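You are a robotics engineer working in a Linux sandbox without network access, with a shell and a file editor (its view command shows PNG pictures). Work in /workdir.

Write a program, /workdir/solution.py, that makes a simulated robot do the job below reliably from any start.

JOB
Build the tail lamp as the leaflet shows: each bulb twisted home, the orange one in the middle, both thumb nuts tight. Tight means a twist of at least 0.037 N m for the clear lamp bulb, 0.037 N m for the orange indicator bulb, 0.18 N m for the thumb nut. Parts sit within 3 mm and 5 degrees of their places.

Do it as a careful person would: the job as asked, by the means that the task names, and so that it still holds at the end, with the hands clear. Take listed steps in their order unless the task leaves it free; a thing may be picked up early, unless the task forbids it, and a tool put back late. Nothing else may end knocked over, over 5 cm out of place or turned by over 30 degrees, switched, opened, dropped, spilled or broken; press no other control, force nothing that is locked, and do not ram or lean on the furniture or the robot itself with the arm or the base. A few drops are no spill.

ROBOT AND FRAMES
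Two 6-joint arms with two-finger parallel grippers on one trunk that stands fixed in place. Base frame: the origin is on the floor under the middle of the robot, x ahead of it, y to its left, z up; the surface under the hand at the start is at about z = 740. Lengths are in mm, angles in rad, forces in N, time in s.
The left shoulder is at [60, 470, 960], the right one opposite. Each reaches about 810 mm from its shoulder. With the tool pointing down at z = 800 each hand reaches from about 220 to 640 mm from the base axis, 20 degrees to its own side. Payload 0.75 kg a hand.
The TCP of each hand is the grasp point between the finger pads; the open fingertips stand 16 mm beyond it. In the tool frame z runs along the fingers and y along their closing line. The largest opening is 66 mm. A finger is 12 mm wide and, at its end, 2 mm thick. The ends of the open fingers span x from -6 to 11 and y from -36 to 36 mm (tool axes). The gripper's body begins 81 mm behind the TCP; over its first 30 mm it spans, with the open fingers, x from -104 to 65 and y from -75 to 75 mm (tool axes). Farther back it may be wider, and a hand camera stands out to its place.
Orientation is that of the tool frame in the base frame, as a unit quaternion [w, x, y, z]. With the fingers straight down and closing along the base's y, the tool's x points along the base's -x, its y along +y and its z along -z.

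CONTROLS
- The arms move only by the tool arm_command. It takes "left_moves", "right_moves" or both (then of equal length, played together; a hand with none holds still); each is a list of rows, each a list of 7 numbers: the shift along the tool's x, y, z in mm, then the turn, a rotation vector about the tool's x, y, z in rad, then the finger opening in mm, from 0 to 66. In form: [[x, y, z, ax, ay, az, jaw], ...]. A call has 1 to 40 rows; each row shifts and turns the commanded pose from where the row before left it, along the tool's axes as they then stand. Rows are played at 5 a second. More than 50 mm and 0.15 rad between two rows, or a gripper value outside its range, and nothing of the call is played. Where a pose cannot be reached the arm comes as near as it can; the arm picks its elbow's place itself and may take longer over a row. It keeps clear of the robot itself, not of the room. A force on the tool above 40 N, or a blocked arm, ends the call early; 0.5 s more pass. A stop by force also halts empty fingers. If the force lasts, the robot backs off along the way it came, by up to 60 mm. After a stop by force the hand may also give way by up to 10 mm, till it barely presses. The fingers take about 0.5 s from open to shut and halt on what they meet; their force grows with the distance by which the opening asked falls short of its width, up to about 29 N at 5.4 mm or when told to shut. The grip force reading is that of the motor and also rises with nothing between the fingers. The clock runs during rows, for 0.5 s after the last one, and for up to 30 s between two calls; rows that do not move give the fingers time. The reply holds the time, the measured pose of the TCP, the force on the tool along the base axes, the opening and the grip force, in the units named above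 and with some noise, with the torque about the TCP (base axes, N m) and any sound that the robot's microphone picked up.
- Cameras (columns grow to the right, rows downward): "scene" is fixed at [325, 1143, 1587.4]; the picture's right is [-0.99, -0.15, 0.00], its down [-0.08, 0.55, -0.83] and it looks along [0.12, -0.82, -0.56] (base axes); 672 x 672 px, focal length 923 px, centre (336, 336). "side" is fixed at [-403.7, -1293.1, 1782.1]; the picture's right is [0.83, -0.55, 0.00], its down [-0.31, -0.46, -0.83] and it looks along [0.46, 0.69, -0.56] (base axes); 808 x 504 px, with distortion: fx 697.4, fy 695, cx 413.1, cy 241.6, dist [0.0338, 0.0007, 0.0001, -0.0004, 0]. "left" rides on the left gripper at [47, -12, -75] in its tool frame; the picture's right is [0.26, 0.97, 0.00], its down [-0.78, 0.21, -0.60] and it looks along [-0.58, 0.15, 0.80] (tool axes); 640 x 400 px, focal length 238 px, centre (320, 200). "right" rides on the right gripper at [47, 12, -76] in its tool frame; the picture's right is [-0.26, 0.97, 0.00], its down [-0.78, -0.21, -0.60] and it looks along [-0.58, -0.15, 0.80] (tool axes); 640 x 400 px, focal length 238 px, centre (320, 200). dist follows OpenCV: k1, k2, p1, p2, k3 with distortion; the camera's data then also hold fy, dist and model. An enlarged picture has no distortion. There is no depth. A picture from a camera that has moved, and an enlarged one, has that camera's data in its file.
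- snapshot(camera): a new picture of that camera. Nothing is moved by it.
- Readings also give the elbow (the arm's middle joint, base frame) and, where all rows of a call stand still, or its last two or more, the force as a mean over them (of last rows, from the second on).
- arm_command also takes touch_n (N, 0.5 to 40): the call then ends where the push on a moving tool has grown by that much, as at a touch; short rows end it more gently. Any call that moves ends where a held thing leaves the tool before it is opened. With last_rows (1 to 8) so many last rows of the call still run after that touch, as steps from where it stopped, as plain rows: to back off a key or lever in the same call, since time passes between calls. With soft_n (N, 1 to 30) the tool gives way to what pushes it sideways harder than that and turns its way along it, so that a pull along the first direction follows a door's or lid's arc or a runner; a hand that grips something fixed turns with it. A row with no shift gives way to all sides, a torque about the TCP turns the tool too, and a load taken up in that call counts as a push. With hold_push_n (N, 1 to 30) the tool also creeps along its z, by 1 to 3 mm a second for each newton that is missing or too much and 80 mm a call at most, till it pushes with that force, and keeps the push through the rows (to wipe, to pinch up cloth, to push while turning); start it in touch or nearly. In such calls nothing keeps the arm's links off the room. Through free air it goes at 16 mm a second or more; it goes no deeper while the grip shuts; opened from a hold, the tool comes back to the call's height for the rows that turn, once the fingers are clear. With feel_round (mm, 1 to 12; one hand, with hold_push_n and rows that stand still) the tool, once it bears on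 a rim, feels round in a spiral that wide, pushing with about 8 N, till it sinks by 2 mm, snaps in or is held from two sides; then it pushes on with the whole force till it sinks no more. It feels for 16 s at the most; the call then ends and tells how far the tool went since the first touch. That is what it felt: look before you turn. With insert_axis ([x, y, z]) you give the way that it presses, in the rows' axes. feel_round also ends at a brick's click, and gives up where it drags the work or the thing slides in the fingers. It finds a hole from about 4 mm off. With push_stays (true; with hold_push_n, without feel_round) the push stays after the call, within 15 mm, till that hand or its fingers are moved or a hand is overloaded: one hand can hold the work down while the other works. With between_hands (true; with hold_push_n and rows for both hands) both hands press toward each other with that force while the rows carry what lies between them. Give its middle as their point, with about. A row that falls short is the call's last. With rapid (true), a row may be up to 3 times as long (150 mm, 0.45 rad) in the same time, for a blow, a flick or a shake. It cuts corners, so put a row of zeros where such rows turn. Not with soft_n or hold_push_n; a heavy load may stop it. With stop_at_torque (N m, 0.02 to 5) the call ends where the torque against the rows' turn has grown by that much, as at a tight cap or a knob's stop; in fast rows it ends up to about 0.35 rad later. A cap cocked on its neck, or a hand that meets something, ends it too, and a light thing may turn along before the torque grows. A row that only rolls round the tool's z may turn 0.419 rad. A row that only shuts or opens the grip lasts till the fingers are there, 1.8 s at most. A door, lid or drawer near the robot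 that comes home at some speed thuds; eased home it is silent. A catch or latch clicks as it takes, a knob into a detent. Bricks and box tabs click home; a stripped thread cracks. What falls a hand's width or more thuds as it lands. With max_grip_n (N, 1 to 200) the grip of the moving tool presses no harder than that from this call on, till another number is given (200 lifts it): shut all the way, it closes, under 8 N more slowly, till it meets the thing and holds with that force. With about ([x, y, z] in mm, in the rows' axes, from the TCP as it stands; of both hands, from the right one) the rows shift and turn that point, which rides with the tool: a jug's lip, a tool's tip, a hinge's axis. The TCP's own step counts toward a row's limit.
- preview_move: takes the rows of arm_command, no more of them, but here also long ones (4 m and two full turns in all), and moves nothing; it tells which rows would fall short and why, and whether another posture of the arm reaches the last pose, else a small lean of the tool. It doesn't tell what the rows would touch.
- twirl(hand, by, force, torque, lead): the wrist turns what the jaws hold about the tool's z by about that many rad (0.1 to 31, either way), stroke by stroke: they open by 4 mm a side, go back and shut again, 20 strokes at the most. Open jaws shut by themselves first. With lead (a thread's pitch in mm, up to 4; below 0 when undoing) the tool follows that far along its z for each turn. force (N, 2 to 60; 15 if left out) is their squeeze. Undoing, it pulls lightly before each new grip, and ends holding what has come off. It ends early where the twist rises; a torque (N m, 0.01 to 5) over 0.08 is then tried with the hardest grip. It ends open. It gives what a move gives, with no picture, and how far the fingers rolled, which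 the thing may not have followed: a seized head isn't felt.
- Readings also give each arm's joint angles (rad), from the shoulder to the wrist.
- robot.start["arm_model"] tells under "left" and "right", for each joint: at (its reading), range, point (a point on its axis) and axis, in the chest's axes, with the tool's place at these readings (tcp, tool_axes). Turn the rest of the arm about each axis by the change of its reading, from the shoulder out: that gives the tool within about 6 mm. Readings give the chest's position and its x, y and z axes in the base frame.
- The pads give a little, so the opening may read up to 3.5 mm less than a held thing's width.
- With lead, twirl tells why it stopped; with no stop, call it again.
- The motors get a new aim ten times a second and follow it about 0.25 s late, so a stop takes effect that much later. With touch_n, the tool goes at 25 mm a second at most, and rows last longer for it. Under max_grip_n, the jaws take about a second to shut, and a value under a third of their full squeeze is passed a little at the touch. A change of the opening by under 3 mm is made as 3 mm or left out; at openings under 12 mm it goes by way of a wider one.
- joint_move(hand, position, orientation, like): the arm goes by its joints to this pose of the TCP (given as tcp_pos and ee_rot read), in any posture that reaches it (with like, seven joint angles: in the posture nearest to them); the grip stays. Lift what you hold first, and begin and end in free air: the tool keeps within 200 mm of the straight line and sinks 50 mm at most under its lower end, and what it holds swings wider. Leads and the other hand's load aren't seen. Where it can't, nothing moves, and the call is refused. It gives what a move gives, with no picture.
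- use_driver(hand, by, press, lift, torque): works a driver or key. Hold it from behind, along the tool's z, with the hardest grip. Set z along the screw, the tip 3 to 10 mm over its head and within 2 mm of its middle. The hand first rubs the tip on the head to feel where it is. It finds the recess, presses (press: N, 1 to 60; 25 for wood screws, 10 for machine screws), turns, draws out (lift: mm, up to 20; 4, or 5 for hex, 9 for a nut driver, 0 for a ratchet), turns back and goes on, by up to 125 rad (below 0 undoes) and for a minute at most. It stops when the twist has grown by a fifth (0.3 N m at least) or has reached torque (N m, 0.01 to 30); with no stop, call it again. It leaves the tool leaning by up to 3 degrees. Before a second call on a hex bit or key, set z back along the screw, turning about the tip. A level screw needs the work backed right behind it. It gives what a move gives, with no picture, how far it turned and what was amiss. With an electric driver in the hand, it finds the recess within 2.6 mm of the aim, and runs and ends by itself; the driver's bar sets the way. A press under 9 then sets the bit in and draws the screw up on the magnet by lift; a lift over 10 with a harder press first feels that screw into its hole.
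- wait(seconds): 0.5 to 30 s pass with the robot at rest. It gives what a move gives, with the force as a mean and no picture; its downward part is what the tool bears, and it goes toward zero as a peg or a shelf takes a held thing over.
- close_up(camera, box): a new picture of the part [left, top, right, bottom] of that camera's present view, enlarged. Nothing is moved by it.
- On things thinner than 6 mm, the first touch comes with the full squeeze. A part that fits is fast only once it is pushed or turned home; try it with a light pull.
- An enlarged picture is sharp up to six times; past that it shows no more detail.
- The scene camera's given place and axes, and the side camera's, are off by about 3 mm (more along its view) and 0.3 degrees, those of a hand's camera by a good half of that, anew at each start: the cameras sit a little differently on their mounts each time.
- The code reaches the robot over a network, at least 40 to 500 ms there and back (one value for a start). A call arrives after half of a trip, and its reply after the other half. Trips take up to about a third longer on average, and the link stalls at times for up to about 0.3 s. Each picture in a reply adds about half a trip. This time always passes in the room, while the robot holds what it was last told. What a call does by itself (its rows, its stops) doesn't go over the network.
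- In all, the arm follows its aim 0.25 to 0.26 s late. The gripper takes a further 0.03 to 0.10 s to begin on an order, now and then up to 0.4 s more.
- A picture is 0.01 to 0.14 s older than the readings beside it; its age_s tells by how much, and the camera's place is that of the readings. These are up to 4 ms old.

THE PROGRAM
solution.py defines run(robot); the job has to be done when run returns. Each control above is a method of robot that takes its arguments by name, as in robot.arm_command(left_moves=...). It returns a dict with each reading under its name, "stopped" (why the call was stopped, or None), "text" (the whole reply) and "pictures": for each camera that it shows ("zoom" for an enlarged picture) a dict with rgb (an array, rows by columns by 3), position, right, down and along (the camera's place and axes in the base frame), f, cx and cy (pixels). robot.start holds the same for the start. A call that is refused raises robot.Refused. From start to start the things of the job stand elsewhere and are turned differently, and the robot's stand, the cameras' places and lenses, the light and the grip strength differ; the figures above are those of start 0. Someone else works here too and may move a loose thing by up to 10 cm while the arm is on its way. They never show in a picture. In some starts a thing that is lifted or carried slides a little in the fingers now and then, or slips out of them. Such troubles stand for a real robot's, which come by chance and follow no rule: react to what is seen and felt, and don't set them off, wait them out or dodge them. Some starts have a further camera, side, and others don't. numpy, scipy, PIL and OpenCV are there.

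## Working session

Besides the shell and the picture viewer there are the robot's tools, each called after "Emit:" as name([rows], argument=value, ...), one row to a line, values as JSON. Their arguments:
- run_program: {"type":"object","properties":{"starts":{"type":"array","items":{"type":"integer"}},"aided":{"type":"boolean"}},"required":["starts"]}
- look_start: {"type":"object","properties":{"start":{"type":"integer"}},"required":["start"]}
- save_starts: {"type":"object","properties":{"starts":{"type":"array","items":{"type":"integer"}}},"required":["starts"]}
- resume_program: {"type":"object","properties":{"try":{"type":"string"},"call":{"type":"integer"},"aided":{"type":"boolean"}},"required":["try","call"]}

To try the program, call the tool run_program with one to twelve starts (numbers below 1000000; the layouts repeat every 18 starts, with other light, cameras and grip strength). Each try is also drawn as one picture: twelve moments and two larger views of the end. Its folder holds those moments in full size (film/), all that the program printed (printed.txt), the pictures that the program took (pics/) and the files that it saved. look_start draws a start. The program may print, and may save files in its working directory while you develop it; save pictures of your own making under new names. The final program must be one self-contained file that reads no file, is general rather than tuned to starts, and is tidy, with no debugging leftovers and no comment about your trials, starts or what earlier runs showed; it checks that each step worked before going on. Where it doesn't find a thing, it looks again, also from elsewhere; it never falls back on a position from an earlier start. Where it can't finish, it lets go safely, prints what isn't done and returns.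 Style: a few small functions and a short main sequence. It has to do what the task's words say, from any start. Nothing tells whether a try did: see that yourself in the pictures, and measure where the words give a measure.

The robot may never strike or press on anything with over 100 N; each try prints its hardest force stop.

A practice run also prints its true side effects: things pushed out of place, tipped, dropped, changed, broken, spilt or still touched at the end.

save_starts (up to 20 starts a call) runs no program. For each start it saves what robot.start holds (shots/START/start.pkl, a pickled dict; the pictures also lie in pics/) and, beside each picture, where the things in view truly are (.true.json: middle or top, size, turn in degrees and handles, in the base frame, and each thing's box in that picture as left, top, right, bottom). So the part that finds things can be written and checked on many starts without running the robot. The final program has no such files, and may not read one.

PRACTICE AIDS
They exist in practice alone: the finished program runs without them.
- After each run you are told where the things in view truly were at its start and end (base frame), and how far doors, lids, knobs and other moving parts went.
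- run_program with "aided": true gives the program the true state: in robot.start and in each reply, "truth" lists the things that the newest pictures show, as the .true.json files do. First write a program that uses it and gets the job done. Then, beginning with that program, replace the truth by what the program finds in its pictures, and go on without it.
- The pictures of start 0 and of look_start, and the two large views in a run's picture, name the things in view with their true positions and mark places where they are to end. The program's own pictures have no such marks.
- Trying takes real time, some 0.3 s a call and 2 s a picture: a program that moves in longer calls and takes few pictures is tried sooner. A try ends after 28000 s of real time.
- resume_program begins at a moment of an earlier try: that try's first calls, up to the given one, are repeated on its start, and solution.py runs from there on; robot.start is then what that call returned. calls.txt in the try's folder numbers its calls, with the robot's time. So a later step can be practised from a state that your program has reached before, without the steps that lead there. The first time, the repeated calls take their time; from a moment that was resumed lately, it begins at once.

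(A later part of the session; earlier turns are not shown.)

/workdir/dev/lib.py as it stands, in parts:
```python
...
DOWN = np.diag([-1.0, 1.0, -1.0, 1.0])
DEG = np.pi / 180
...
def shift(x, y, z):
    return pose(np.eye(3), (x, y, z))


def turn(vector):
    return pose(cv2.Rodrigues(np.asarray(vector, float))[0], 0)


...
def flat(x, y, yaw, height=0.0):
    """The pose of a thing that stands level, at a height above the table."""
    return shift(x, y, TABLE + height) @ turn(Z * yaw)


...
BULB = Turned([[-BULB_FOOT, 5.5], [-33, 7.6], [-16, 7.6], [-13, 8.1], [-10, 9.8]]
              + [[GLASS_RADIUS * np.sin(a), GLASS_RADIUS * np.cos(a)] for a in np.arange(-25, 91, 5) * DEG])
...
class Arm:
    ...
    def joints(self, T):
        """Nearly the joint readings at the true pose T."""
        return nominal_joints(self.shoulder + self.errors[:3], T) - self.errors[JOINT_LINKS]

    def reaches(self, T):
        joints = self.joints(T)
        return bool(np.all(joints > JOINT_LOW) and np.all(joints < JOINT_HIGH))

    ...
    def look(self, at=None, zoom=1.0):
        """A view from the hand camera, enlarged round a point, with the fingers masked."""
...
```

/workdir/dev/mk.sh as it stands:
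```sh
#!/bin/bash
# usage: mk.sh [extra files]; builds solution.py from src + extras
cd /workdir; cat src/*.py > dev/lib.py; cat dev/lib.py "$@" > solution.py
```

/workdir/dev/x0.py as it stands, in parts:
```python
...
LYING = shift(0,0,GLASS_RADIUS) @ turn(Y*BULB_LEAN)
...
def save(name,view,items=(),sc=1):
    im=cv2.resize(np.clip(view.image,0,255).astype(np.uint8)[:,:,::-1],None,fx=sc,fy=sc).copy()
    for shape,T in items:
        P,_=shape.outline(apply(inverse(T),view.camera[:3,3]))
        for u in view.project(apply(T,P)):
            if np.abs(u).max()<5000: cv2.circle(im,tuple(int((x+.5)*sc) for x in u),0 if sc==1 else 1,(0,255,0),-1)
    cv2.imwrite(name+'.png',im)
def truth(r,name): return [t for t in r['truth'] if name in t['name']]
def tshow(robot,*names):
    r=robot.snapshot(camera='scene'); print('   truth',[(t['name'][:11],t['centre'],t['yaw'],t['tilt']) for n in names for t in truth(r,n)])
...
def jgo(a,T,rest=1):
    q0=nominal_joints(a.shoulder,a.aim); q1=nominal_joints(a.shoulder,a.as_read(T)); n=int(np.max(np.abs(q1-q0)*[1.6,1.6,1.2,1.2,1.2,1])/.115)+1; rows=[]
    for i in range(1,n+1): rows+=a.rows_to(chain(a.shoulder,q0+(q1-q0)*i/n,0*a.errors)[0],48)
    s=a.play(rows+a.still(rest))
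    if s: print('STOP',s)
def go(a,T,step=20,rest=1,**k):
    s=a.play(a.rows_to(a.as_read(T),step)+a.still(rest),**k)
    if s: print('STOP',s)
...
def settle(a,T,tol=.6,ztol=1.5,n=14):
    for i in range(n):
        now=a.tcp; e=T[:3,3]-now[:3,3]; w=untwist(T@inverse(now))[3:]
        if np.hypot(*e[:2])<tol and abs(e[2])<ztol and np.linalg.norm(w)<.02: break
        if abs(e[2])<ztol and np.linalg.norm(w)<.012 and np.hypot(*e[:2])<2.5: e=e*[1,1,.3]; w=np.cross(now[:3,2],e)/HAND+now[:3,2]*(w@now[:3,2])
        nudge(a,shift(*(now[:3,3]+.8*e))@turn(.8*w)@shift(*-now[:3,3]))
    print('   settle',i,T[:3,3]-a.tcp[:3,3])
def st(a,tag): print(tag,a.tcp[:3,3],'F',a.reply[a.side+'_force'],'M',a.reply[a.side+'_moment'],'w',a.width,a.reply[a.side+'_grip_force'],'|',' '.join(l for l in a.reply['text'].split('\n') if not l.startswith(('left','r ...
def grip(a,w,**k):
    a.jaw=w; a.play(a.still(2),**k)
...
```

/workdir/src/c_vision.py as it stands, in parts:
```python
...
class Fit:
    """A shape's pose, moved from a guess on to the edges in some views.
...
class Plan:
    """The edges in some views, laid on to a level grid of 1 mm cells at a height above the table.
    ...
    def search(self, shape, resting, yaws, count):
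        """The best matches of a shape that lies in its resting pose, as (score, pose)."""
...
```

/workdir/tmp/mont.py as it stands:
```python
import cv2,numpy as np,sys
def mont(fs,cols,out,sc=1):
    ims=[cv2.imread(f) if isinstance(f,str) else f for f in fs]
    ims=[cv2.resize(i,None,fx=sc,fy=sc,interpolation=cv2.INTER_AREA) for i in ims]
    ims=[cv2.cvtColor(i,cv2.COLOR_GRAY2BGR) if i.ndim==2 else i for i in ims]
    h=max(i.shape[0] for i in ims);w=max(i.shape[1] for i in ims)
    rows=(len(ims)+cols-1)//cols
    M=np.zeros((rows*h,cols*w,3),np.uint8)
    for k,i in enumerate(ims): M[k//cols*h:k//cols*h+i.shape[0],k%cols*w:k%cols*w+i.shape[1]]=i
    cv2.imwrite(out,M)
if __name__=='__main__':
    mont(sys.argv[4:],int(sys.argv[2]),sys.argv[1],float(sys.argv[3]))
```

```bash
cd /workdir; cat src/a_geom.py src/b_shapes.py src/c_vision.py
```

```text
"""Builds the tail lamp: bulbs, lenses, bezel and thumb nuts, in the leaflet's order.

Poses are 4 x 4 matrices in the base frame; lengths are in mm and angles in rad.
"""
import itertools

import cv2
import numpy as np
from scipy import fft
from scipy.spatial.transform import Rotation

TABLE = 740.0
X, Y, Z = np.eye(3)
DOWN = np.diag([-1.0, 1.0, -1.0, 1.0])
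DEG = np.pi / 180


class Trouble(Exception):
    """A step did not work out; the message says what was seen or felt."""


# ---------------------------------------------------------------- geometry

def unit(v):
    return v / np.maximum(np.linalg.norm(v, axis=-1, keepdims=True), 1e-12)


def pose(rotation, position):
    T = np.eye(4)
    T[:3, :3], T[:3, 3] = rotation, position
    return T


def shift(x, y, z):
    return pose(np.eye(3), (x, y, z))


def turn(vector):
    return pose(cv2.Rodrigues(np.asarray(vector, float))[0], 0)


def twist(step):
    """The pose that a shift and a rotation vector, six numbers, stand for."""
    return shift(*step[:3]) @ turn(step[3:])


def untwist(T):
    return np.r_[T[:3, 3], Rotation.from_matrix(T[:3, :3]).as_rotvec()]


def inverse(T):
    return pose(T[:3, :3].T, -T[:3, :3].T @ T[:3, 3])


def apply(T, points):
    return np.asarray(points, float) @ T[:3, :3].T + T[:3, 3]


def flat(x, y, yaw, height=0.0):
    """The pose of a thing that stands level, at a height above the table."""
    return shift(x, y, TABLE + height) @ turn(Z * yaw)


def yaw_of(T):
    return np.arctan2(T[1, 0], T[0, 0])


def angle_between(a, b):
    return np.arctan2(np.linalg.norm(np.cross(a, b)), np.dot(a, b))


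def swing(a, b):
    """The shortest turn that takes the direction a to the direction b."""
    return turn(unit(np.cross(a, b)) * angle_between(a, b))


def gap(A, B):
    """Level distance between two poses."""
    return np.linalg.norm(A[:2, 3] - B[:2, 3])


# ---------------------------------------------------------------- the parts' shapes

PITCH = 67.8
DECK = 20.0
POCKET_FLOOR = 15.0
STUD_X = 135.0
STUD_TOP = 46.0
BEZEL_TOP = 8.3
LENS_TOP = 44.0
NUT_TOP = 16.0
GLASS_RADIUS = 13.2
BULB_FOOT = 35.0
BULB_LEAN = 80 * DEG


def square(half, x=0.0):
    return np.array([[x - half, -half], [x + half, -half], [x + half, half], [x - half, half]])


def circle(radius, x=0.0, sides=24):
    t = np.arange(sides) * 2 * np.pi / sides
    return np.c_[np.cos(t), np.sin(t)] * radius / np.cos(np.pi / sides) + [x, 0]


def mirrored(quarter):
    q = np.array(quarter, float)
    return np.r_[q, q[::-1] * [-1, 1], -q, q[::-1] * [1, -1]]


def rim(polygon, z, facing=0, step=4.0):
    """Edge samples along a level polygon: point, tangent and the normals of the two faces.

    With facing +1 or -1 it is a wall's upper or lower edge, which counts only where it is
    part of the outline; with 0 it is a line that shows from everywhere.
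    """
    samples = []
    for a, b in zip(polygon, np.roll(polygon, -1, axis=0)):
        along = unit(np.r_[b - a, 0])
        wall = np.cross(along, Z)
        count = max(1, int(np.linalg.norm(b - a) / step))
        for t in (np.arange(count) + 0.5) / count:
            samples.append([[*(a + t * (b - a)), z], along, wall, facing * Z if facing else -wall / 2])
    return np.array(samples)


def walls(polygon, low, high):
    return np.r_[rim(polygon, high, 1), rim(polygon, low, -1)]


class Faceted:
    """A shape that is given by its edges."""

    def __init__(self, *edges, dark=False):
        self.edges, self.dark = np.concatenate(edges), dark

    def outline(self, eye):
        """The edge points that show from the eye, and their outward normals."""
        point, along, face_a, face_b = self.edges.transpose(1, 0, 2)
        ray = eye - point
        shows = (np.sum(face_a * ray, 1) > 0) != (np.sum(face_b * ray, 1) > 0)
        normal = unit(np.cross(along, ray))
        normal *= np.sign(np.sum(normal * (face_a + face_b), 1))[:, None]
        return point[shows], normal[shows]


class Turned:
    """A round shape that is given by its profile: heights and radii."""
    dark = False

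    def __init__(self, profile):
        profile = np.array(profile, float)
        length = np.r_[0, np.cumsum(np.linalg.norm(np.diff(profile, axis=0), axis=1))]
        z, r = (np.interp(np.arange(0.5, length[-1], 1.2), length, c) for c in profile.T)
        t = np.arange(60)[None] * np.pi / 30 + np.arange(len(z))[:, None] * 0.04
        ring = np.stack([np.cos(t), np.sin(t), 0 * t], -1)
        self.points = (ring * r[:, None, None] + Z * z[:, None, None]).reshape(-1, 3)
        self.normals = unit(ring * np.gradient(z)[:, None, None]
                            - Z * np.gradient(r)[:, None, None]).reshape(-1, 3)

    def outline(self, eye):
        shows = np.abs(np.sum(self.normals * unit(eye - self.points), 1)) < 0.05
        return self.points[shows], self.normals[shows]


HOUSING_PLAN = mirrored([[151, 21.1], [102, 38.1]])
BEZEL_PLAN = mirrored([[151, 21.1], [126.3, 21.1], [101.7, 38.1]])
POCKETS = [square(32.3, k * PITCH)[::-1] for k in (-1, 0, 1)]
WINDOWS = [square(29.3, k * PITCH)[::-1] for k in (-1, 0, 1)]
EYELETS = [circle(4.7, k * STUD_X, 12)[::-1] for k in (-1, 1)]

HOUSING = Faceted(walls(HOUSING_PLAN, 0, DECK), *(walls(p, POCKET_FLOOR, DECK) for p in POCKETS), dark=True)
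BEZEL = Faceted(*(walls(p, 0, BEZEL_TOP) for p in [BEZEL_PLAN, *WINDOWS, *EYELETS]), dark=True)
NUT = Faceted(rim(circle(13.6, sides=36), NUT_TOP), rim(circle(4.0)[::-1], NUT_TOP))
LENS = Faceted(rim(square(27.8), 41, step=3), rim(square(25.6), LENS_TOP, step=3))
BULB = Turned([[-BULB_FOOT, 5.5], [-33, 7.6], [-16, 7.6], [-13, 8.1], [-10, 9.8]]
              + [[GLASS_RADIUS * np.sin(a), GLASS_RADIUS * np.cos(a)] for a in np.arange(-25, 91, 5) * DEG])


# ---------------------------------------------------------------- pictures

def sample(image, uv):
    uv = np.atleast_3d(uv).astype(np.float32) if uv.ndim == 3 else uv[:, None].astype(np.float32)
    return cv2.remap(image, uv[..., 0], uv[..., 1], cv2.INTER_LINEAR, borderMode=cv2.BORDER_CONSTANT)


def stated_camera(picture):
    axes = np.stack([picture["right"], picture["down"], picture["along"]], 1)
    return pose(Rotation.from_matrix(axes).as_matrix(), picture["position"])


class View:
    """A picture with the pose of its camera and a mask of the pixels that can be used."""

    def __init__(self, picture, camera):
        self.camera, self.f = camera, picture["f"]
        self.centre = np.array([picture["cx"], picture["cy"]]) - 0.5
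        self.image = cv2.GaussianBlur(picture["rgb"].astype(np.float32), (0, 0), 1.0)
        self.free = np.zeros(self.image.shape[:2], np.float32)
        self.free[3:-3, 3:-3] = 1
        steps = (self.image[:, 1:] - self.image[:, :-1])[self.image[:, 1:, 1] > 60]
        self.grain = 0.15 + np.median(np.sqrt(np.mean(steps ** 2, -1))) if len(steps) else 1.0

    def project(self, points):
        local = apply(inverse(self.camera), points)
        return local[..., :2] / np.maximum(local[..., 2:], 1.0) * self.f + self.centre

    def hide(self, points, margin=3):
        """Masks the picture of a convex thing."""
        hull = cv2.convexHull(np.clip(self.project(points), -2e4, 2e4).astype(np.int32))
        cv2.fillConvexPoly(self.free, hull, 0)
        cv2.polylines(self.free, [hull], True, 0, 2 * margin + 1)

    def colours(self, points):
        """The colours of those of the points that are in view."""
        uv = self.project(points)
        return sample(self.image, uv)[:, 0][sample(self.free, uv)[:, 0] > 0.9]


def seek_edges(view, shape, T, reach):
    """Looks for an edge within reach (mm) of each point of the shape's outline at the pose T.

    Gives the edges' offsets in pixels, the change of these with a twist of T, the range
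    that was searched in pixels, and how clear each edge is, from 0 to 1.
    """
    to_camera = inverse(view.camera) @ T
    point, normal = shape.outline(inverse(to_camera)[:3, 3])
    local = apply(to_camera, point)
    depth = np.maximum(local[:, 2], 1.0)
    across = unit((normal @ to_camera[:3, :3].T)[:, :2])
    span = np.maximum(reach * view.f / depth, 1.5)
    offsets = np.linspace(-1, 1, 41) * span[:, None]
    uv = view.project(apply(T, point))[:, None] + offsets[..., None] * across[:, None]
    seen = (sample(view.free, uv).min(1) > 0.9) & (depth > 20)
    rise = sample(view.image, uv + across[:, None] / 2) - sample(view.image, uv - across[:, None] / 2)
    rise = (rise.mean(2) if shape.dark else np.sqrt(np.mean(rise ** 2, 2))) / view.grain
    before, at, after = rise[:, :-2], rise[:, 1:-1], rise[:, 2:]
    merit = np.sqrt(np.maximum(at, 0)) * (at >= before) * (at > after) * (1 - 0.5 * np.linspace(-1, 1, 39) ** 2)
    best = np.arange(len(point)), merit.argmax(1)
    bend = np.minimum((before - 2 * at + after)[best], -1e-6)
    offset = offsets[:, 1:-1][best] + np.clip((before - after)[best] / bend / 2, -1, 1) * span / 20
    clear = np.clip((at[best] - 2) / 3, 0, 1) * (merit[best] > 0)
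    pull = np.c_[across, -np.sum(across * local[:, :2], 1) / depth] * (view.f / depth)[:, None] @ to_camera[:3, :3]
    return offset[seen], np.c_[pull, np.cross(point, pull)][seen], span[seen], clear[seen]


class Fit:
    """A shape's pose, moved from a guess on to the edges in some views.

    slack holds how far the guess may be off, for each of the six parts of a twist.
    """

    def __init__(self, shape, views, guess, slack, reaches=(4, 3, 2, 1.2, 0.8)):
        self.pose, prior = guess, np.diag(np.array(slack, float) ** -2)
        for reach in reaches:
            found = [seek_edges(view, shape, self.pose, reach) for view in views]
            offset, change, span, clear = map(np.concatenate, zip(*found))
            strayed, step = untwist(inverse(guess) @ self.pose), np.zeros(6)
            for width in (1, 0.6, 0.35, 0.25):
                miss = (offset - change @ step) / span
                weight = clear / (1 + (miss / width) ** 2) ** 2 * (2 / span) ** 2
                self.information = change.T @ (change * weight[:, None])
                step = np.linalg.solve(self.information + prior, change.T @ (weight * offset) - prior @ strayed)
            self.pose = self.pose @ twist(step)
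        self.support = np.sum(clear * (np.abs(miss) < 0.5))
        self.quality = self.support / (len(miss) + 5)


class Plan:
    """The edges in some views, laid on to a level grid of 1 mm cells at a height above the table.

    Each edge is a complex number whose angle is twice that of the edge and whose size is 1 at most.
    """

    def __init__(self, views, low, high, height):
        self.low = np.array(low, float)
        shape = [fft.next_fast_len(int(n)) for n in np.subtract(high, low)]
        grid = np.dstack([*(np.indices(shape) + self.low[:, None, None]), np.full(shape, TABLE + height)])
        total, self.seen = np.zeros(shape, np.complex64), np.zeros(shape, np.float32)
        for view in views:
            uv = view.project(grid)
            image = sample(view.image, uv)
            slope = (cv2.Sobel(image, -1, 0, 1) + 1j * cv2.Sobel(image, -1, 1, 0)) / (8 * view.grain)
            ray = grid - view.camera[:3, 3]
            weight = cv2.erode(sample(view.free, uv), np.ones((3, 3))) * (ray[..., 2] ** 2 / np.sum(ray ** 2, -1)) ** 2
            total += weight * np.mean(slope ** 2, -1) / (np.mean(np.abs(slope) ** 2, -1) + 9)
            self.seen += weight
        self.edges = total / (self.seen + 1e-3)

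    def search(self, shape, resting, yaws, count):
        """The best matches of a shape that lies in its resting pose, as (score, pose)."""
        point, normal = shape.outline(apply(inverse(resting), Z * 1e5))
        spectrum, scores = fft.fft2(self.edges), []
        for yaw in yaws:
            T = turn(Z * yaw) @ resting
            template = np.zeros_like(self.edges)
            cell, out = np.round(apply(T, point)).astype(int), normal @ T[:3, :3].T
            np.add.at(template, (cell[:, 0], cell[:, 1]), (out[:, 0] + 1j * out[:, 1]) ** 2 / len(point))
            scores.append(fft.ifft2(spectrum * np.conj(fft.fft2(template))).real)
        best, which, matches = np.max(scores, 0), np.argmax(scores, 0), []
        for _ in range(count):
            i, j = np.unravel_index(best.argmax(), best.shape)
            matches.append((float(best[i, j]), flat(*(self.low + (i, j)), yaws[which[i, j]]) @ resting))
            cv2.circle(best, (int(j), int(i)), 15, -1, -1)
        return matches
```

```bash
cd /workdir; cat src/d_arm.py dev/x0.py dev/x1.py
```

```text
# ---------------------------------------------------------------- the arms

UPPER_ARM, FOREARM, HAND = 305.85, 300.0, 199.8
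OPEN = 66.0

# From the shoulder to the TCP: the part of a twist that each link moves along, its nominal
# length, the joint that turns it, and how far the real arm may differ.
LINKS = [(0, 0, None, 8), (1, 0, None, 8), (2, 0, None, 5), (3, 0, None, .005), (4, 0, None, .005),
         (5, 0, 0, .03), (0, 0, None, 1.5), (4, 0, 1, .01), (2, UPPER_ARM, None, 1.5),
         (3, 0, None, .002), (5, 0, None, .002), (4, 0, 2, .01), (2, FOREARM, None, 1.5),
         (1, 0, None, 1), (5, 0, 3, .07), (0, 0, None, .5), (4, 0, 4, .05), (1, 0, None, .5),
         (3, 0, None, .002), (5, 0, 5, .07), (2, HAND, None, .2)]
DOUBT = np.r_[[link[3] for link in LINKS], 1.5, 1.5, 2.5, .003, .003, .003]
JOINT_LINKS = [i for i, link in enumerate(LINKS) if link[2] is not None]
JOINT_LOW = np.array([-2.6, -1.5, 0.22, -2.2, 0.2, -2.95])
JOINT_HIGH = np.array([2.6, 1.39, 2.8, 2.2, 2.1, 2.95])


def chain(shoulder, joints, errors):
    """The TCP's pose, and the pose of each link on the way to it."""
    T, links = shift(*shoulder), []
    for (part, length, joint, _), error in zip(LINKS, errors):
        amount = length + error + (0 if joint is None else joints[joint])
        T = T @ (shift(*np.eye(3)[part] * amount) if part < 3 else turn(np.eye(3)[part - 3] * amount))
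        links.append(T)
    return T, links


def link_twists(links, T):
    """How the pose T, in its own axes, moves with each link."""
    local = inverse(T) @ np.array(links)
    part = np.array([link[0] for link in LINKS])
    axis = local[np.arange(len(links)), :3, part % 3]
    turning = (part >= 3)[:, None]
    return np.c_[np.where(turning, np.cross(local[:, :3, 3], axis), axis), axis * turning].T


def nominal_joints(shoulder, T):
    """Joint angles for a pose, elbow up; a pose that is too far away gives a straight elbow."""
    wrist = T[:3, 3] - HAND * T[:3, 2] - shoulder
    far = np.clip(np.linalg.norm(wrist), 20, UPPER_ARM + FOREARM - 0.01)
    waist = np.arctan2(wrist[1], wrist[0])
    upper = (np.arctan2(np.hypot(*wrist[:2]), wrist[2])
             - np.arccos((UPPER_ARM ** 2 + far ** 2 - FOREARM ** 2) / (2 * UPPER_ARM * far)))
    elbow = np.arccos((far ** 2 - UPPER_ARM ** 2 - FOREARM ** 2) / (2 * UPPER_ARM * FOREARM))
    M = (turn(Z * waist) @ turn(Y * (upper + elbow))).T @ T
    return np.array([waist, upper, elbow, np.arctan2(M[1, 2], M[0, 2]),
                     np.arccos(np.clip(M[2, 2], -1, 1)), np.arctan2(M[2, 1], -M[2, 0])])


def finger_corners(jaw, side):
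    sections = (((-4, 10), 17, 3), ((-27, 29), -38, 19), ((-20, 29), -55, 19))
    return np.array([[x, side * (jaw / 2 + y), z] for xs, z, thick in sections for x in xs for y in (0, thick)])


class Arm:
    """One arm. Its methods take and give true poses; `errors` links them to the readings."""

    def __init__(self, robot, side):
        self.robot, self.side = robot, side
        self.outward = 1 if side == "left" else -1
        self.shoulder = np.add(robot.start["chest position"], robot.start["arm_model"][side]["point"][1])
        self.errors = np.zeros(len(DOUBT))
        self.jaw = OPEN
        self.note(robot.start)
        self.aim = self.reading
        self.mount = inverse(self.reading) @ stated_camera(robot.start["pictures"][side])

    def note(self, reply):
        w, x, y, z = reply[self.side + "_ee_rot"]
        self.reading = pose(Rotation.from_quat([x, y, z, w]).as_matrix(), reply[self.side + "_tcp_pos"])
        self.width, self.reply = reply[self.side + "_width"], reply

    def true(self, reading):
        return chain(self.shoulder, nominal_joints(self.shoulder, reading), self.errors)[0]

    def as_read(self, T):
        """The reading at which the TCP is truly at T."""
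        reading = T
        for _ in range(4):
            joints = nominal_joints(self.shoulder, reading)
            there, links = chain(self.shoulder, joints, self.errors)
            J = link_twists(links, there)[:, JOINT_LINKS] * np.repeat([1, HAND], 3)[:, None]
            miss = untwist(inverse(there) @ T) * np.repeat([1, HAND], 3)
            joints = joints + np.linalg.solve(J.T @ J + 30 * np.eye(6), J.T @ miss)
            reading = chain(self.shoulder, joints, 0 * self.errors)[0]
        return reading

    @property
    def tcp(self):
        return self.true(self.reading)

    @property
    def eye(self):
        """The hand camera's true pose in the tool frame."""
        return self.mount @ twist(self.errors[-6:])

    def joints(self, T):
        """Nearly the joint readings at the true pose T."""
        return nominal_joints(self.shoulder + self.errors[:3], T) - self.errors[JOINT_LINKS]

    def reaches(self, T):
        joints = self.joints(T)
        return bool(np.all(joints > JOINT_LOW) and np.all(joints < JOINT_HIGH))

    def rows_to(self, aim, step=40.0):
        """Rows that take the commanded pose straight to a new one."""
        move = untwist(inverse(self.aim) @ aim)
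        count = int(max(np.linalg.norm(move[:3]) / step, np.linalg.norm(move[3:]) / 0.14)) + 1
        self.aim = aim
        return [[*map(float, move[:3] @ turn(move[3:] * i / count)[:3, :3] / count),
                 *map(float, move[3:] / count), float(self.jaw)] for i in range(count)]

    def still(self, count):
        return [[0, 0, 0, 0, 0, 0, float(self.jaw)]] * count

    def play(self, rows, **options):
        """Plays rows and tells why they were stopped, if they were."""
        for first in range(0, len(rows), 40):
            self.note(self.robot.arm_command(**{self.side + "_moves": rows[first:first + 40]}, **options))
            if self.reply["stopped"]:
                self.aim = self.reading
                break
        return self.reply["stopped"]

    def look(self, at=None, zoom=1.0):
        """A view from the hand camera, enlarged round a point, with the fingers masked."""
        if zoom == 1:
            picture = self.robot.snapshot(camera=self.side)["pictures"][self.side]
        else:
            whole = View(self.robot.start["pictures"][self.side], self.tcp @ self.eye)
            picture = enlarged(self.robot, self.side, whole, at, zoom)
        self.reading = stated_camera(picture) @ inverse(self.mount)
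        view = View(picture, self.tcp @ self.eye)
        for side in (-1, 1):
            view.hide(apply(self.tcp, finger_corners(self.width, side)), int(3 * zoom))
        return view


def enlarged(robot, camera, whole, at, zoom):
    size = np.array(whole.free.shape[::-1])
    half = size / zoom / 2
    middle = np.clip(whole.project(at), half, size - half)
    box = [int(round(v)) for v in (*(middle - half), *(middle + half))]
    return robot.close_up(camera=camera, box=box)["pictures"]["zoom"]


def adjust(arm, sightings, housing, slack):
    """Sets the arm's errors so that its sightings of the housing agree.

    Gives the housing's pose, which may move by slack, and how badly each sighting fits.
    """
    prior = np.diag(np.r_[DOUBT, slack, slack, slack / 200] ** -2.0)
    state = np.r_[arm.errors, 0, 0, 0]
    for tolerance in (1e4, 300, 30, 10, 10):
        arm.errors, placed = state[:-3], housing @ twist([*state[-3:-1], 0, 0, 0, state[-1]])
        A, b, misfits = prior.copy(), -prior @ state, []
        for joints, seen, information in sightings:
            tcp, links = chain(arm.shoulder, joints, arm.errors)
            found = tcp @ arm.eye @ seen
            by_mount = [untwist(inverse(seen) @ twist(e) @ seen) * 1e4 for e in np.eye(6) * 1e-4]
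            J = np.c_[link_twists(links, found), np.transpose(by_mount), -np.eye(6)[:, [0, 1, 5]]]
            miss = untwist(inverse(found) @ placed)
            W = np.linalg.inv(np.linalg.inv(information + 1e-6 * np.eye(6)) + np.diag([.15] * 3 + [.001] * 3) ** 2)
            misfits.append(miss @ W @ miss)
            W = W / (1 + misfits[-1] / tolerance)
            A, b = A + J.T @ W @ J, b + J.T @ W @ miss
        state = state + np.linalg.solve(A, b)
    return placed, np.array(misfits)


import pickle, time
np.set_printoptions(precision=1,suppress=True,linewidth=200)
LYING = shift(0,0,GLASS_RADIUS) @ turn(Y*BULB_LEAN)
LEVEL=[3,3,.3,.003,.003,.1]
def save(name,view,items=(),sc=1):
    im=cv2.resize(np.clip(view.image,0,255).astype(np.uint8)[:,:,::-1],None,fx=sc,fy=sc).copy()
    for shape,T in items:
        P,_=shape.outline(apply(inverse(T),view.camera[:3,3]))
        for u in view.project(apply(T,P)):
            if np.abs(u).max()<5000: cv2.circle(im,tuple(int((x+.5)*sc) for x in u),0 if sc==1 else 1,(0,255,0),-1)
    cv2.imwrite(name+'.png',im)
def truth(r,name): return [t for t in r['truth'] if name in t['name']]
def tshow(robot,*names):
    r=robot.snapshot(camera='scene'); print('   truth',[(t['name'][:11],t['centre'],t['yaw'],t['tilt']) for n in names for t in truth(r,n)])
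def tpose(t): return flat(*t['centre'][:2],t['yaw']*DEG)
def jgo(a,T,rest=1):
    q0=nominal_joints(a.shoulder,a.aim); q1=nominal_joints(a.shoulder,a.as_read(T)); n=int(np.max(np.abs(q1-q0)*[1.6,1.6,1.2,1.2,1.2,1])/.115)+1; rows=[]
    for i in range(1,n+1): rows+=a.rows_to(chain(a.shoulder,q0+(q1-q0)*i/n,0*a.errors)[0],48)
    s=a.play(rows+a.still(rest))
    if s: print('STOP',s)
def go(a,T,step=20,rest=1,**k):
    s=a.play(a.rows_to(a.as_read(T),step)+a.still(rest),**k)
    if s: print('STOP',s)
def nudge(a,D,step=10,rest=0,**k):
    now=a.tcp; e=inverse(now)@D@now
    s=a.play(a.rows_to(a.aim@e,step)+a.still(rest),**k)
    if s: print('STOP',s)
def settle(a,T,tol=.6,ztol=1.5,n=14):
    for i in range(n):
        now=a.tcp; e=T[:3,3]-now[:3,3]; w=untwist(T@inverse(now))[3:]
        if np.hypot(*e[:2])<tol and abs(e[2])<ztol and np.linalg.norm(w)<.02: break
        if abs(e[2])<ztol and np.linalg.norm(w)<.012 and np.hypot(*e[:2])<2.5: e=e*[1,1,.3]; w=np.cross(now[:3,2],e)/HAND+now[:3,2]*(w@now[:3,2])
        nudge(a,shift(*(now[:3,3]+.8*e))@turn(.8*w)@shift(*-now[:3,3]))
    print('   settle',i,T[:3,3]-a.tcp[:3,3])
def st(a,tag): print(tag,a.tcp[:3,3],'F',a.reply[a.side+'_force'],'M',a.reply[a.side+'_moment'],'w',a.width,a.reply[a.side+'_grip_force'],'|',' '.join(l for l in a.reply['text'].split('\n') if not l.startswith(('left','right','chest','time'))))
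def grip(a,w,**k):
    a.jaw=w; a.play(a.still(2),**k)
def aimed(a,target,dist,az,el,roll,pix=(320,75)):
    d=np.array([np.cos(az)*np.cos(el),np.sin(az)*np.cos(el),-np.sin(el)])
    ray=a.eye[:3,:3]@unit(np.array([(pix[0]-320)/238,(pix[1]-200)/238,1]))
    R=swing(-Z,d)@turn(Z*roll)@DOWN@swing(ray,Z)
    return shift(*(target-dist*d-R[:3,:3]@a.eye[:3,3]))@R
def calibrate(a,H,slack):
    rng=np.random.default_rng(0); C=[]
    for _ in range(3000):
        T=aimed(a,apply(H,[0,0,20]),rng.uniform(190,330),rng.uniform(-np.pi,np.pi),rng.uniform(.7,1.57),rng.uniform(-np.pi,np.pi))
        q=a.joints(T)
        if a.reaches(T) and T[2,3]>840 and T[2,2]<-.7 and abs(q[3])<1.2 and q[4]>.35 and T[0,3]<H[0,3]+60 and T[0,3]>230: C.append((q,T))
        if len(C)>=150: break
    ch=[C[0]]
    while len(ch)<12: ch.append(max(C,key=lambda c:min(np.linalg.norm((c[0]-d[0])*[2,1,1,1,1.5,.5]) for d in ch)))
    ch.sort(key=lambda c:c[0][5]); S=[]
    for q,T in ch:
        jgo(a,T,2); v=a.look(); G=H
        if len(S)<3:
            G=Plan([v],H[:2,3]-240,H[:2,3]+240,18).search(HOUSING,np.eye(4),yaw_of(H)+np.arange(-8,9,2)*DEG,1)[0][1]
        f=Fit(HOUSING,[v],G,[20,20,20,.1,.1,.1],(8,6,4,3,2,1.2,.8))
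        if f.quality>.7 and f.support>60:
            S.append((nominal_joints(a.shoulder,a.reading),inverse(v.camera)@f.pose,f.information)); H2,m=adjust(a,S,H,.01)
        else: print('bad',f.quality,f.support)
    H2,m=adjust(a,S,H,slack); print('cal',a.side,m,a.errors[JOINT_LINKS]/DEG,a.eye[:3,3])
    return H2
def park(a): jgo(a,shift(300,a.outward*560,1000)@turn(Z*a.outward*.35)@DOWN)
def setup(robot,sides):
    A={k:Arm(robot,k) for k in('left','right')}
    for a in A.values(): park(a)
    r=robot.snapshot(camera='scene'); H=tpose(truth(r,'housing')[0])@shift(8.5,0,0)
    for k in sides: calibrate(A[k],H,.01); park(A[k])
    return A,H,r
def spy(robot,name,at,cam='scene',z=5):
    p=robot.start['pictures'][cam]; q=enlarged(robot,cam,View(p,stated_camera(p)),at,z); cv2.imwrite(name+'.png',q['rgb'][:,:,::-1])
def run(robot):
    A,H,r=setup(robot,['right']); a=A['right']
    c=np.array(truth(r,'orange indicator')[0]['centre'])
    jgo(a,shift(c[0],c[1],860)@DOWN); v=a.look(c,2)
    s,B=Plan([v],c[:2]-60,c[:2]+60,11).search(BULB,LYING,np.arange(0,360,8)*DEG,1)[0]
    f=Fit(BULB,[v],B,[.3,3,3,.2,.01,.01]); B=f.pose; print('bulb',s,f.quality,B[:3,3],B[:3,2]*100,c); save('b0',v,[(BULB,B)])
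    G=turn(-Y*45*DEG)@turn(X*np.pi)@shift(-2,0,-8)
    if (B@G)[2,0]<0: G=turn(-Y*45*DEG)@turn(Y*np.pi)@shift(-2,0,-8)
    print('pick',a.joints(B@G)*57,a.reaches(B@G),(B@G)[:3,:3]*100)
    a.jaw=46; jgo(a,shift(0,0,90)@B@G); go(a,shift(0,0,8)@B@G); settle(a,B@G,1.2,1.2); spy(robot,'s1',B[:3,3]); save('b1',a.look(B[:3,3],2),[(BULB,B)])
    grip(a,0,max_grip_n=15); st(a,'gripped'); go(a,shift(0,0,80)@B@G); st(a,'lifted')
    opts=[H@turn(Z*y)@shift(0,0,DECK+BULB_FOOT) for y in np.arange(0,360,15)*DEG]
    P=min((P for P in opts if a.reaches(P@G)),key=lambda P:abs(a.joints(P@G)[5])+abs(a.joints(P@G)[3]))
    print('place',a.joints(P@G)*57)
    jgo(a,shift(0,0,60)@P@G); go(a,shift(0,0,12)@P@G)
    held=a.tcp@inverse(G); v=a.look(apply(held,[0,0,-15]),2); held=a.tcp@inverse(G)
    f=Fit(BULB,[v],held,[2,.5,2,.05,.2,.001]); G2=inverse(f.pose)@a.tcp; print('inhand',f.quality,untwist(inverse(held)@f.pose)*[1,1,1,57,57,57]); save('b2',v,[(BULB,f.pose),(HOUSING,H)])
    v=a.look(); f=Fit(HOUSING,[v],H,LEVEL); print('H',f.quality,untwist(inverse(H)@f.pose)); save('b3',v,[(HOUSING,f.pose)]); P=f.pose@inverse(H)@P; H=f.pose
    settle(a,shift(0,0,2)@P@G2); spy(robot,'s2',P[:3,3])
    for i in range(8):
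        nudge(a,shift(0,0,-3),rest=1); print('  rel',(a.tcp@inverse(G2))[:3,3]-P[:3,3],end=' '); st(a,'down')
    spy(robot,'s3',P[:3,3]); tshow(robot,'indicator','housing')
    grip(a,46); nudge(a,shift(*-50*a.tcp[:3,2])); tshow(robot,'indicator','housing'); nudge(a,shift(0,0,40))
    T=shift(*H[:2,3],TABLE+44)@DOWN
    jgo(a,shift(0,0,60)@T); v=a.look(T[:3,3],2); f=Fit(BULB,[v],H@shift(0,0,37),[.3,.3,4,.02,.02,.001]); print('standing',f.quality,untwist(inverse(H)@f.pose)); save('b4',v,[(BULB,f.pose),(HOUSING,H)])
    go(a,shift(0,0,5)@T); settle(a,T,.8); spy(robot,'s4',P[:3,3])
    grip(a,0,max_grip_n=12); st(a,'grip'); tshow(robot,'indicator','housing')
    for i in range(10):
        a.play(a.rows_to(a.aim@turn(Z*.25))+a.still(2)); st(a,'roll'); tshow(robot,'indicator','housing')
    a.note(robot.twirl(hand='right',by=6,force=15,torque=.06)); st(a,'twirl'); tshow(robot,'indicator','housing')
    a.aim=a.reading; a.jaw=46; nudge(a,shift(0,0,60)); spy(robot,'s5',P[:3,3])
```

```bash
cd /workdir; python3 - <<'E'
s=open('dev/x1.py').read()
a=s.index("    c=np.array(truth"); b=s.index("    a.jaw=46; jgo")
new='''    for t in truth(r,' bulb'):
        c=np.array(t['centre'])
        if not a.reaches(shift(c[0],c[1],860)@DOWN): continue
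        jgo(a,shift(c[0],c[1],860)@DOWN); v=a.look(c,2)
        s,B=Plan([v],c[:2]-60,c[:2]+60,11).search(BULB,LYING,np.arange(0,360,8)*DEG,1)[0]
        f=Fit(BULB,[v],B,[.3,3,3,.2,.01,.01]); B=f.pose; print('bulb',s,f.quality,B[:3,3],B[:3,2]*100,c); save('b0',v,[(BULB,B)])
        G=turn(Y*45*DEG)@turn(X*np.pi)@shift(-2,0,-8)
        Gs=[turn(Y*s*45*DEG)@turn(ax*np.pi)@shift(-2,0,-8) for s in(-1,1) for ax in (X,Y)]
        G=[G for G in Gs if (B@G)[2,2]<-.5 and G[2,0]<0][0]
        print('pick',a.joints(B@G)*57,a.reaches(B@G),(B@G)[:3,:3]*100)
        if a.reaches(B@G) and a.reaches(shift(0,0,90)@B@G): break
    else: return
'''
s=s[:a]+new+s[b:]
s=s.replace("'indicator','housing'","' bulb','housing'")
open('dev/x1.py','w').write(s)
E
dev/mk.sh dev/x0.py dev/x1.py
```

```text
(no output)
```

Emit:
run_program(starts=[10], aided=true)

```text
start 10: the program ran to its end; ended at 82 s after 35 calls; force stops 0; side effects: none; picture: runs/011_start10/film.png
truly, at the start (base frame, mm): lamp housing middle [408.0, 12.0, 763.0], turned -96.0 degrees; red lens middle [354.0, 449.0, 762.0], turned -112.0 degrees; orange lens middle [271.0, 101.0, 762.0], turned 84.0 degrees; clear lens middle [399.0, 303.0, 762.0], turned 180.0 degrees; lamp bezel middle [549.0, 190.0, 744.0], turned 91.0 degrees; clear lamp bulb middle [552.0, -198.0, 751.0], turned -138.0 degrees; orange indicator bulb middle [494.0, -142.0, 751.0], turned -125.0 degrees; clear lamp bulb middle [308.0, -406.0, 751.0], turned 108.0 degrees; thumb nut middle [282.0, -41.0, 748.0], turned 138.0 degrees; thumb nut middle [551.0, -39.0, 748.0], turned -149.0 degrees; bulb block middle [400.0, -290.0, 748.0], turned -90.0 degrees
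truly, at the end (base frame, mm): lamp housing middle [408.0, 12.0, 763.0], turned -96.0 degrees; red lens middle [354.0, 449.0, 762.0], turned -112.0 degrees; orange lens middle [271.0, 101.0, 762.0], turned 84.0 degrees; clear lens middle [399.0, 303.0, 762.0], turned 180.0 degrees; lamp bezel middle [549.0, 190.0, 744.0], turned 91.0 degrees; clear lamp bulb middle [552.0, -198.0, 751.0], turned -138.0 degrees; orange indicator bulb middle [494.0, -142.0, 751.0], turned -125.0 degrees; clear lamp bulb middle [308.0, -406.0, 751.0], turned 108.0 degrees; thumb nut middle [282.0, -41.0, 748.0], turned 138.0 degrees; thumb nut middle [551.0, -39.0, 748.0], turned -149.0 degrees; bulb block middle [400.0, -290.0, 748.0], turned -90.0 degrees
cal right [3.3 9.4 0.9 2.4 2.2 4.7 2.  6.4 2.7 5.2 6.  3.1] [-0.  -0.2 -0.2  0.8  2.6  0.8] [ 47.   12.2 -77.1]
bulb 0.8846455812454224 0.83134204 [ 562.2 -197.   753. ] [97.5 14.  17.4] [ 552. -198.  751.]
pick [ 25.1  92.3   0.8  10.3 116.9  18.9] False [[-81.1 -14.2 -56.7]
 [-11.6  99.   -8.2]
 [ 57.3  -0.1 -81.9]]
bulb 0.8758839964866638 0.8670871 [ 492.9 -131.1  753. ] [-5.7 98.3 17.3] [ 494. -142.  751.]
pick [ 47.7  92.6   0.8 -27.  106.9 -49.5] False [[  3.6 -99.8   4.5]
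 [-81.8  -5.5 -57.2]
 [ 57.4  -1.6 -81.9]]
bulb 0.7377417087554932 0.898742 [ 300.  -410.2  753.2] [-79.7 -57.8  17.4] [ 308. -406.  751.]
pick [ -5.4  30.  153.1 140.3  35.1  -4.8] False [[ 66.3  58.7  46.4]
 [ 48.1 -80.9  33.6]
 [ 57.3   0.  -81.9]]
```

```bash
cd /workdir; python3 - <<'E'
s=open('dev/x1.py').read()
a=s.index("    for t in truth"); b=s.index("    a.jaw=46; jgo")
new='''    def find(c):
        jgo(a,shift(c[0],c[1],860)@DOWN); v=a.look(c,2)
        s,B=Plan([v],c[:2]-60,c[:2]+60,11).search(BULB,LYING,np.arange(0,360,8)*DEG,1)[0]
        f=Fit(BULB,[v],B,[.3,3,3,.2,.01,.01]); B=f.pose; print('bulb',s,f.quality,B[:3,3],B[:3,2]*100,c); save('b0',v,[(BULB,B)]); return B
    B=find(np.array(truth(r,'orange indicator')[0]['centre']))
    yw=np.arctan2(B[1,2],B[0,2]); T=flat(*B[:2,3],yw,21)@DOWN
    a.jaw=46; jgo(a,shift(0,0,60)@T); go(a,shift(0,0,8)@T); settle(a,T,1.2,1.2); grip(a,0,max_grip_n=15); st(a,'gripped'); go(a,shift(0,0,30)@T)
    T2=flat(460,-150,-2.4,21)@DOWN; go(a,shift(0,0,30)@flat(460,-150,0,21)@DOWN); go(a,shift(0,0,30)@T2); go(a,shift(0,0,6)@T2); settle(a,T2,2,1); grip(a,46); go(a,shift(0,0,60)@T2); tshow(robot,'indicator')
    B=find(np.array([460,-150,753.]))
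    Gs=[turn(Y*s*45*DEG)@turn(ax*np.pi)@shift(-2,0,-8) for s in(-1,1) for ax in (X,Y)]
    G=[G for G in Gs if (B@G)[2,2]<-.5 and G[2,0]<0][0]
    print('pick',a.joints(B@G)*57,a.reaches(B@G),(B@G)[:3,:3]*100)
'''
s=s[:a]+new+s[b:]
s=s.replace("' bulb','housing'","'indicator','housing'")
open('dev/x1.py','w').write(s)
E
dev/mk.sh dev/x0.py dev/x1.py
```

```text
(no output)
```

Emit:
run_program(starts=[10], aided=true)

```text
start 10: the program ran to its end; ended at 201 s after 137 calls; force stops 1, the hardest at 41 N; side effects: none; picture: runs/012_start10/film.png
truly, at the start (base frame, mm): lamp housing middle [408.0, 12.0, 763.0], turned -96.0 degrees; red lens middle [354.0, 449.0, 762.0], turned -112.0 degrees; orange lens middle [271.0, 101.0, 762.0], turned 84.0 degrees; clear lens middle [399.0, 303.0, 762.0], turned 180.0 degrees; lamp bezel middle [549.0, 190.0, 744.0], turned 91.0 degrees; clear lamp bulb middle [552.0, -198.0, 751.0], turned -138.0 degrees; orange indicator bulb middle [494.0, -142.0, 751.0], turned -125.0 degrees; clear lamp bulb middle [308.0, -406.0, 751.0], turned 108.0 degrees; thumb nut middle [282.0, -41.0, 748.0], turned 138.0 degrees; thumb nut middle [551.0, -39.0, 748.0], turned -149.0 degrees; bulb block middle [400.0, -290.0, 748.0], turned -90.0 degrees
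truly, at the end (base frame, mm): lamp housing middle [403.0, 15.0, 763.0], turned -97.0 degrees; red lens middle [354.0, 449.0, 762.0], turned -112.0 degrees; orange lens middle [271.0, 101.0, 762.0], turned 84.0 degrees; clear lens middle [399.0, 303.0, 762.0], turned 180.0 degrees; lamp bezel middle [549.0, 190.0, 744.0], turned 91.0 degrees; clear lamp bulb middle [552.0, -198.0, 751.0], turned -138.0 degrees; orange indicator bulb middle [400.0, 25.0, 767.0], turned 125.0 degrees; clear lamp bulb middle [308.0, -406.0, 751.0], turned 108.0 degrees; thumb nut middle [282.0, -41.0, 748.0], turned 138.0 degrees; thumb nut middle [551.0, -39.0, 748.0], turned -149.0 degrees; bulb block middle [400.0, -290.0, 748.0], turned -90.0 degrees; leaflet middle [775.0, 1.0, 873.0], turned -71.0 degrees
0.02, 0.14] w 0.0 19.0 | stops so far: 1, the hardest at 41 N
   truth [('orange indi', [400.0, 25.0, 767.0], 125.0, 80), ('lamp housin', [403.0, 15.0, 763.0], -97.0, 0)]
roll [406.1   8.7 789.5] F [-3.8, -6.0, 1.3] M [0.09, 0.04, 0.1] w 0.0 19.1 | stops so far: 1, the hardest at 41 N
   truth [('orange indi', [400.0, 25.0, 767.0], 125.0, 80), ('lamp housin', [403.0, 15.0, 763.0], -97.0, 0)]
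roll [405.7   9.  789.5] F [4.2, 5.7, 0.2] M [-0.1, 0.06, 0.13] w 0.0 19.2 | stops so far: 1, the hardest at 41 N
   truth [('orange indi', [400.0, 25.0, 767.0], 125.0, 80), ('lamp housin', [403.0, 15.0, 763.0], -97.0, 0)]
roll [406.1   9.2 789.2] F [6.1, 7.6, 0.5] M [-0.15, 0.0, 0.15] w 0.0 19.4 | stops so far: 1, the hardest at 41 N
   truth [('orange indi', [400.0, 25.0, 767.0], 125.0, 80), ('lamp housin', [403.0, 15.0, 763.0], -97.0, 0)]
roll [406.    9.3 789.4] F [4.8, 8.6, 0.4] M [-0.09, 0.02, 0.11] w 0.0 19.0 | stops so far: 1, the hardest at 41 N
   truth [('orange indi', [400.0, 25.0, 767.0], 125.0, 80), ('lamp housin', [403.0, 15.0, 763.0], -97.0, 0)]
roll [405.    7.8 789.3] F [-5.2, -7.1, 0.5] M [-0.1, 0.06, 0.12] w 0.0 19.3 | stops so far: 1, the hardest at 41 N
   truth [('orange indi', [400.0, 25.0, 767.0], 125.0, 80), ('lamp housin', [403.0, 15.0, 763.0], -97.0, 0)]
roll [405.    7.4 787.7] F [-7.8, -12.5, 0.6] M [-0.01, -0.07, 0.16] w 0.0 18.5 | stops so far: 1, the hardest at 41 N
   truth [('orange indi', [400.0, 25.0, 767.0], 125.0, 80), ('lamp housin', [403.0, 15.0, 763.0], -97.0, 0)]
roll [405.6   8.2 788.2] F [0.7, 1.7, -0.1] M [0.05, -0.03, 0.12] w 0.0 18.8 | stops so far: 1, the hardest at 41 N
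   truth [('orange indi', [400.0, 25.0, 767.0], 125.0, 80), ('lamp housin', [403.0, 15.0, 763.0], -97.0, 0)]
roll [405.3   7.5 787.9] F [-3.5, -6.8, -0.4] M [0.12, 0.02, 0.12] w 0.0 19.1 | stops so far: 1, the hardest at 41 N
   truth [('orange indi', [400.0, 25.0, 767.0], 125.0, 80), ('lamp housin', [403.0, 15.0, 763.0], -97.0, 0)]
roll [404.9   7.  788.7] F [-8.6, -14.0, 1.0] M [0.09, -0.04, 0.11] w 0.0 19.3 | stops so far: 1, the hardest at 41 N
   truth [('orange indi', [400.0, 25.0, 767.0], 125.0, 80), ('lamp housin', [403.0, 15.0, 763.0], -97.0, 0)]
twirl [405.1   7.2 789. ] F [-7.1, -11.1, 0.9] M [0.09, -0.04, 0.15] w 0.0 18.8 | stops so far: 1, the hardest at 41 N fingers rolled: 0.0 strokes: 0 stopped: the jaws are shut, and hold nothing
   truth [('orange indi', [400.0, 25.0, 767.0], 125.0, 80), ('lamp housin', [403.0, 15.0, 763.0], -97.0, 0)]
```

```bash
cd /workdir; head -40 runs/012_start10/printed.txt | cut -c1-260; cd runs/012_start10; python3 ../../tmp/mont.py /workdir/tmp/m.png 3 0.7 s1.png s2.png s3.png b1.png b2.png b3.png
```

```text
cal right [ 0.8 13.8  1.4  1.2  3.1  2.9  4.   4.1  4.4 12.5  2.2  1.7] [-0.1 -0.3 -0.1  0.8  2.6  0.9] [ 46.9  12.3 -76.4]
bulb 0.8897868394851685 0.8679245 [ 492.7 -131.3  752.9] [-4.7 98.4 17.3] [ 494. -142.  751.]
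   settle 2 [-0.5 -0.6 -0.7]
gripped [ 492.7 -130.9  761. ] F [-4.6, -3.2, 3.4] M [0.12, -0.04, -0.13] w 24.7 15.6 | 
   settle 2 [ 0.1  0.5 -0.1]
   truth [('orange indi', [467.0, -146.0, 751.0], 4.0, 80)]
bulb 0.8854689598083496 0.8245816 [ 459.5 -152.3  753.1] [-72.9 -66.2  17.5] [ 460. -150.  753.]
pick [ 38.   45.2 101.  122.5  -0.   51.3] False [[ 60.4  67.3  42.6]
 [ 55.4 -74.   38.2]
 [ 57.3   0.5 -82. ]]
   settle 13 [ 0.5 -9.7 -3.9]
gripped [ 456.2 -146.8  763.5] F [1.5, 0.5, 1.3] M [-0.12, 0.01, 0.05] w 25.1 12.9 | 
lifted [ 455.2 -148.8  764.8] F [6.6, 4.4, -7.1] M [0.0, -0.06, 0.04] w 25.1 12.6 | 
place [ 68.6  69.7  43.6 -48.1  70.6 105.6]
inhand 0.8826913 [ 2.4 -0.6  1.6 -2.9 -8.  -0. ]
H 0.117890745 [-0.8 -1.8  0.  -0.   0.   0. ]
   settle 7 [-0.5 -0.2 -0.1]
  rel [0.9 1.  1.7] down [400.8   7.6 803. ] F [-1.3, -2.9, 3.4] M [-0.1, 0.12, -0.03] w 24.7 12.6 | 
  rel [ 0.9  0.7 -2. ] down [400.7   7.3 799.3] F [-1.9, -3.3, 4.3] M [-0.14, 0.11, 0.0] w 24.7 12.3 | 
  rel [ 1.2  1.  -4.1] down [401.1   7.6 797.2] F [-0.1, -0.6, 4.0] M [-0.09, 0.07, 0.01] w 24.7 12.7 | 
  rel [ 1.   0.9 -5.6] down [400.9   7.5 795.8] F [-2.6, -4.1, 5.7] M [-0.11, 0.13, -0.01] w 24.7 12.4 | 
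  rel [ 0.   2.  -6.8] down [399.8   8.6 794.5] F [-3.0, -5.1, 6.8] M [-0.12, 0.11, 0.01] w 24.7 12.4 | 
  rel [-1.8  3.7 -9.3] down [398.   10.3 792. ] F [-4.2, -7.0, 7.0] M [-0.11, 0.04, 0.03] w 24.7 12.9 | 
  rel [ -3.6   4.7 -11.4] down [396.3  11.3 789.9] F [-4.2, -4.0, 7.9] M [-0.19, 0.02, -0.03] w 24.7 12.9 | 
  rel [ -4.4   5.8 -13.3] down [395.4  12.4 788. ] F [-5.9, -7.7, 8.3] M [-0.14, 0.04, 0.01] w 24.7 12.4 | 
   truth [('orange indi', [414.0, 27.0, 774.0], -121.0, 57), ('lamp housin', [401.0, 14.0, 763.0], -97.0, 0)]
   truth [('orange indi', [405.0, 24.0, 767.0], 122.0, 80), ('lamp housin', [400.0, 14.0, 763.0], -97.0, 0)]
standing 0.4842643 [ 0.  -0.1 32.7 -0.   0.  -0. ]
STOP stopped in row 3 (right hand): the force on the tool passed its limit at 41 N (the readings are from after the stop); the commanded pose is now the measured one
   settle 13 [ 2.5 -0.  -0.6]
grip [405.2   7.1 787.5] F [-6.8, -10.3, 0.4] M [0.13, 0.06, 0.03] w 0.0 19.1 | stops so far: 1, the hardest at 41 N stopped in row 1 (right hand): the held thing left the tool; the commanded pose is now the measured one
   truth [('orange indi', [400.0, 25.0, 767.0], 135.0, 80), ('lamp housin', [403.0, 15.0, 763.0], -97.0, 0)]
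roll [405.3   7.  789.7] F [-8.7, -13.7, 2.1] M [0.06, 0.02, 0.14] w 0.0 19.0 | stops so far: 1, the hardest at 41 N
   truth [('orange indi', [400.0, 25.0, 767.0], 125.0, 80), ('lamp housin', [403.0, 15.0, 763.0], -97.0, 0)]
roll [406.1   8.7 789.5] F [-3.8, -6.0, 1.3] M [0.09, 0.04, 0.1] w 0.0 19.1 | stops so far: 1, the hardest at 41 N
   truth [('orange indi', [400.0, 25.0, 767.0], 125.0, 80), ('lamp housin', [403.0, 15.0, 763.0], -97.0, 0)]
roll [405.7   9.  789.5] F [4.2, 5.7, 0.2] M [-0.1, 0.06, 0.13] w 0.0 19.2 | stops so far: 1, the hardest at 41 N
   truth [('orange indi', [400.0, 25.0, 767.0], 125.0, 80), ('lamp housin', [403.0, 15.0, 763.0], -97.0, 0)]
roll [406.1   9.2 789.2] F [6.1, 7.6, 0.5] M [-0.15, 0.0, 0.15] w 0.0 19.4 | stops so far: 1, the hardest at 41 N
   truth [('orange indi', [400.0, 25.0, 767.0], 125.0, 80), ('lamp housin', [403.0, 15.0, 763.0], -97.0, 0)]
```

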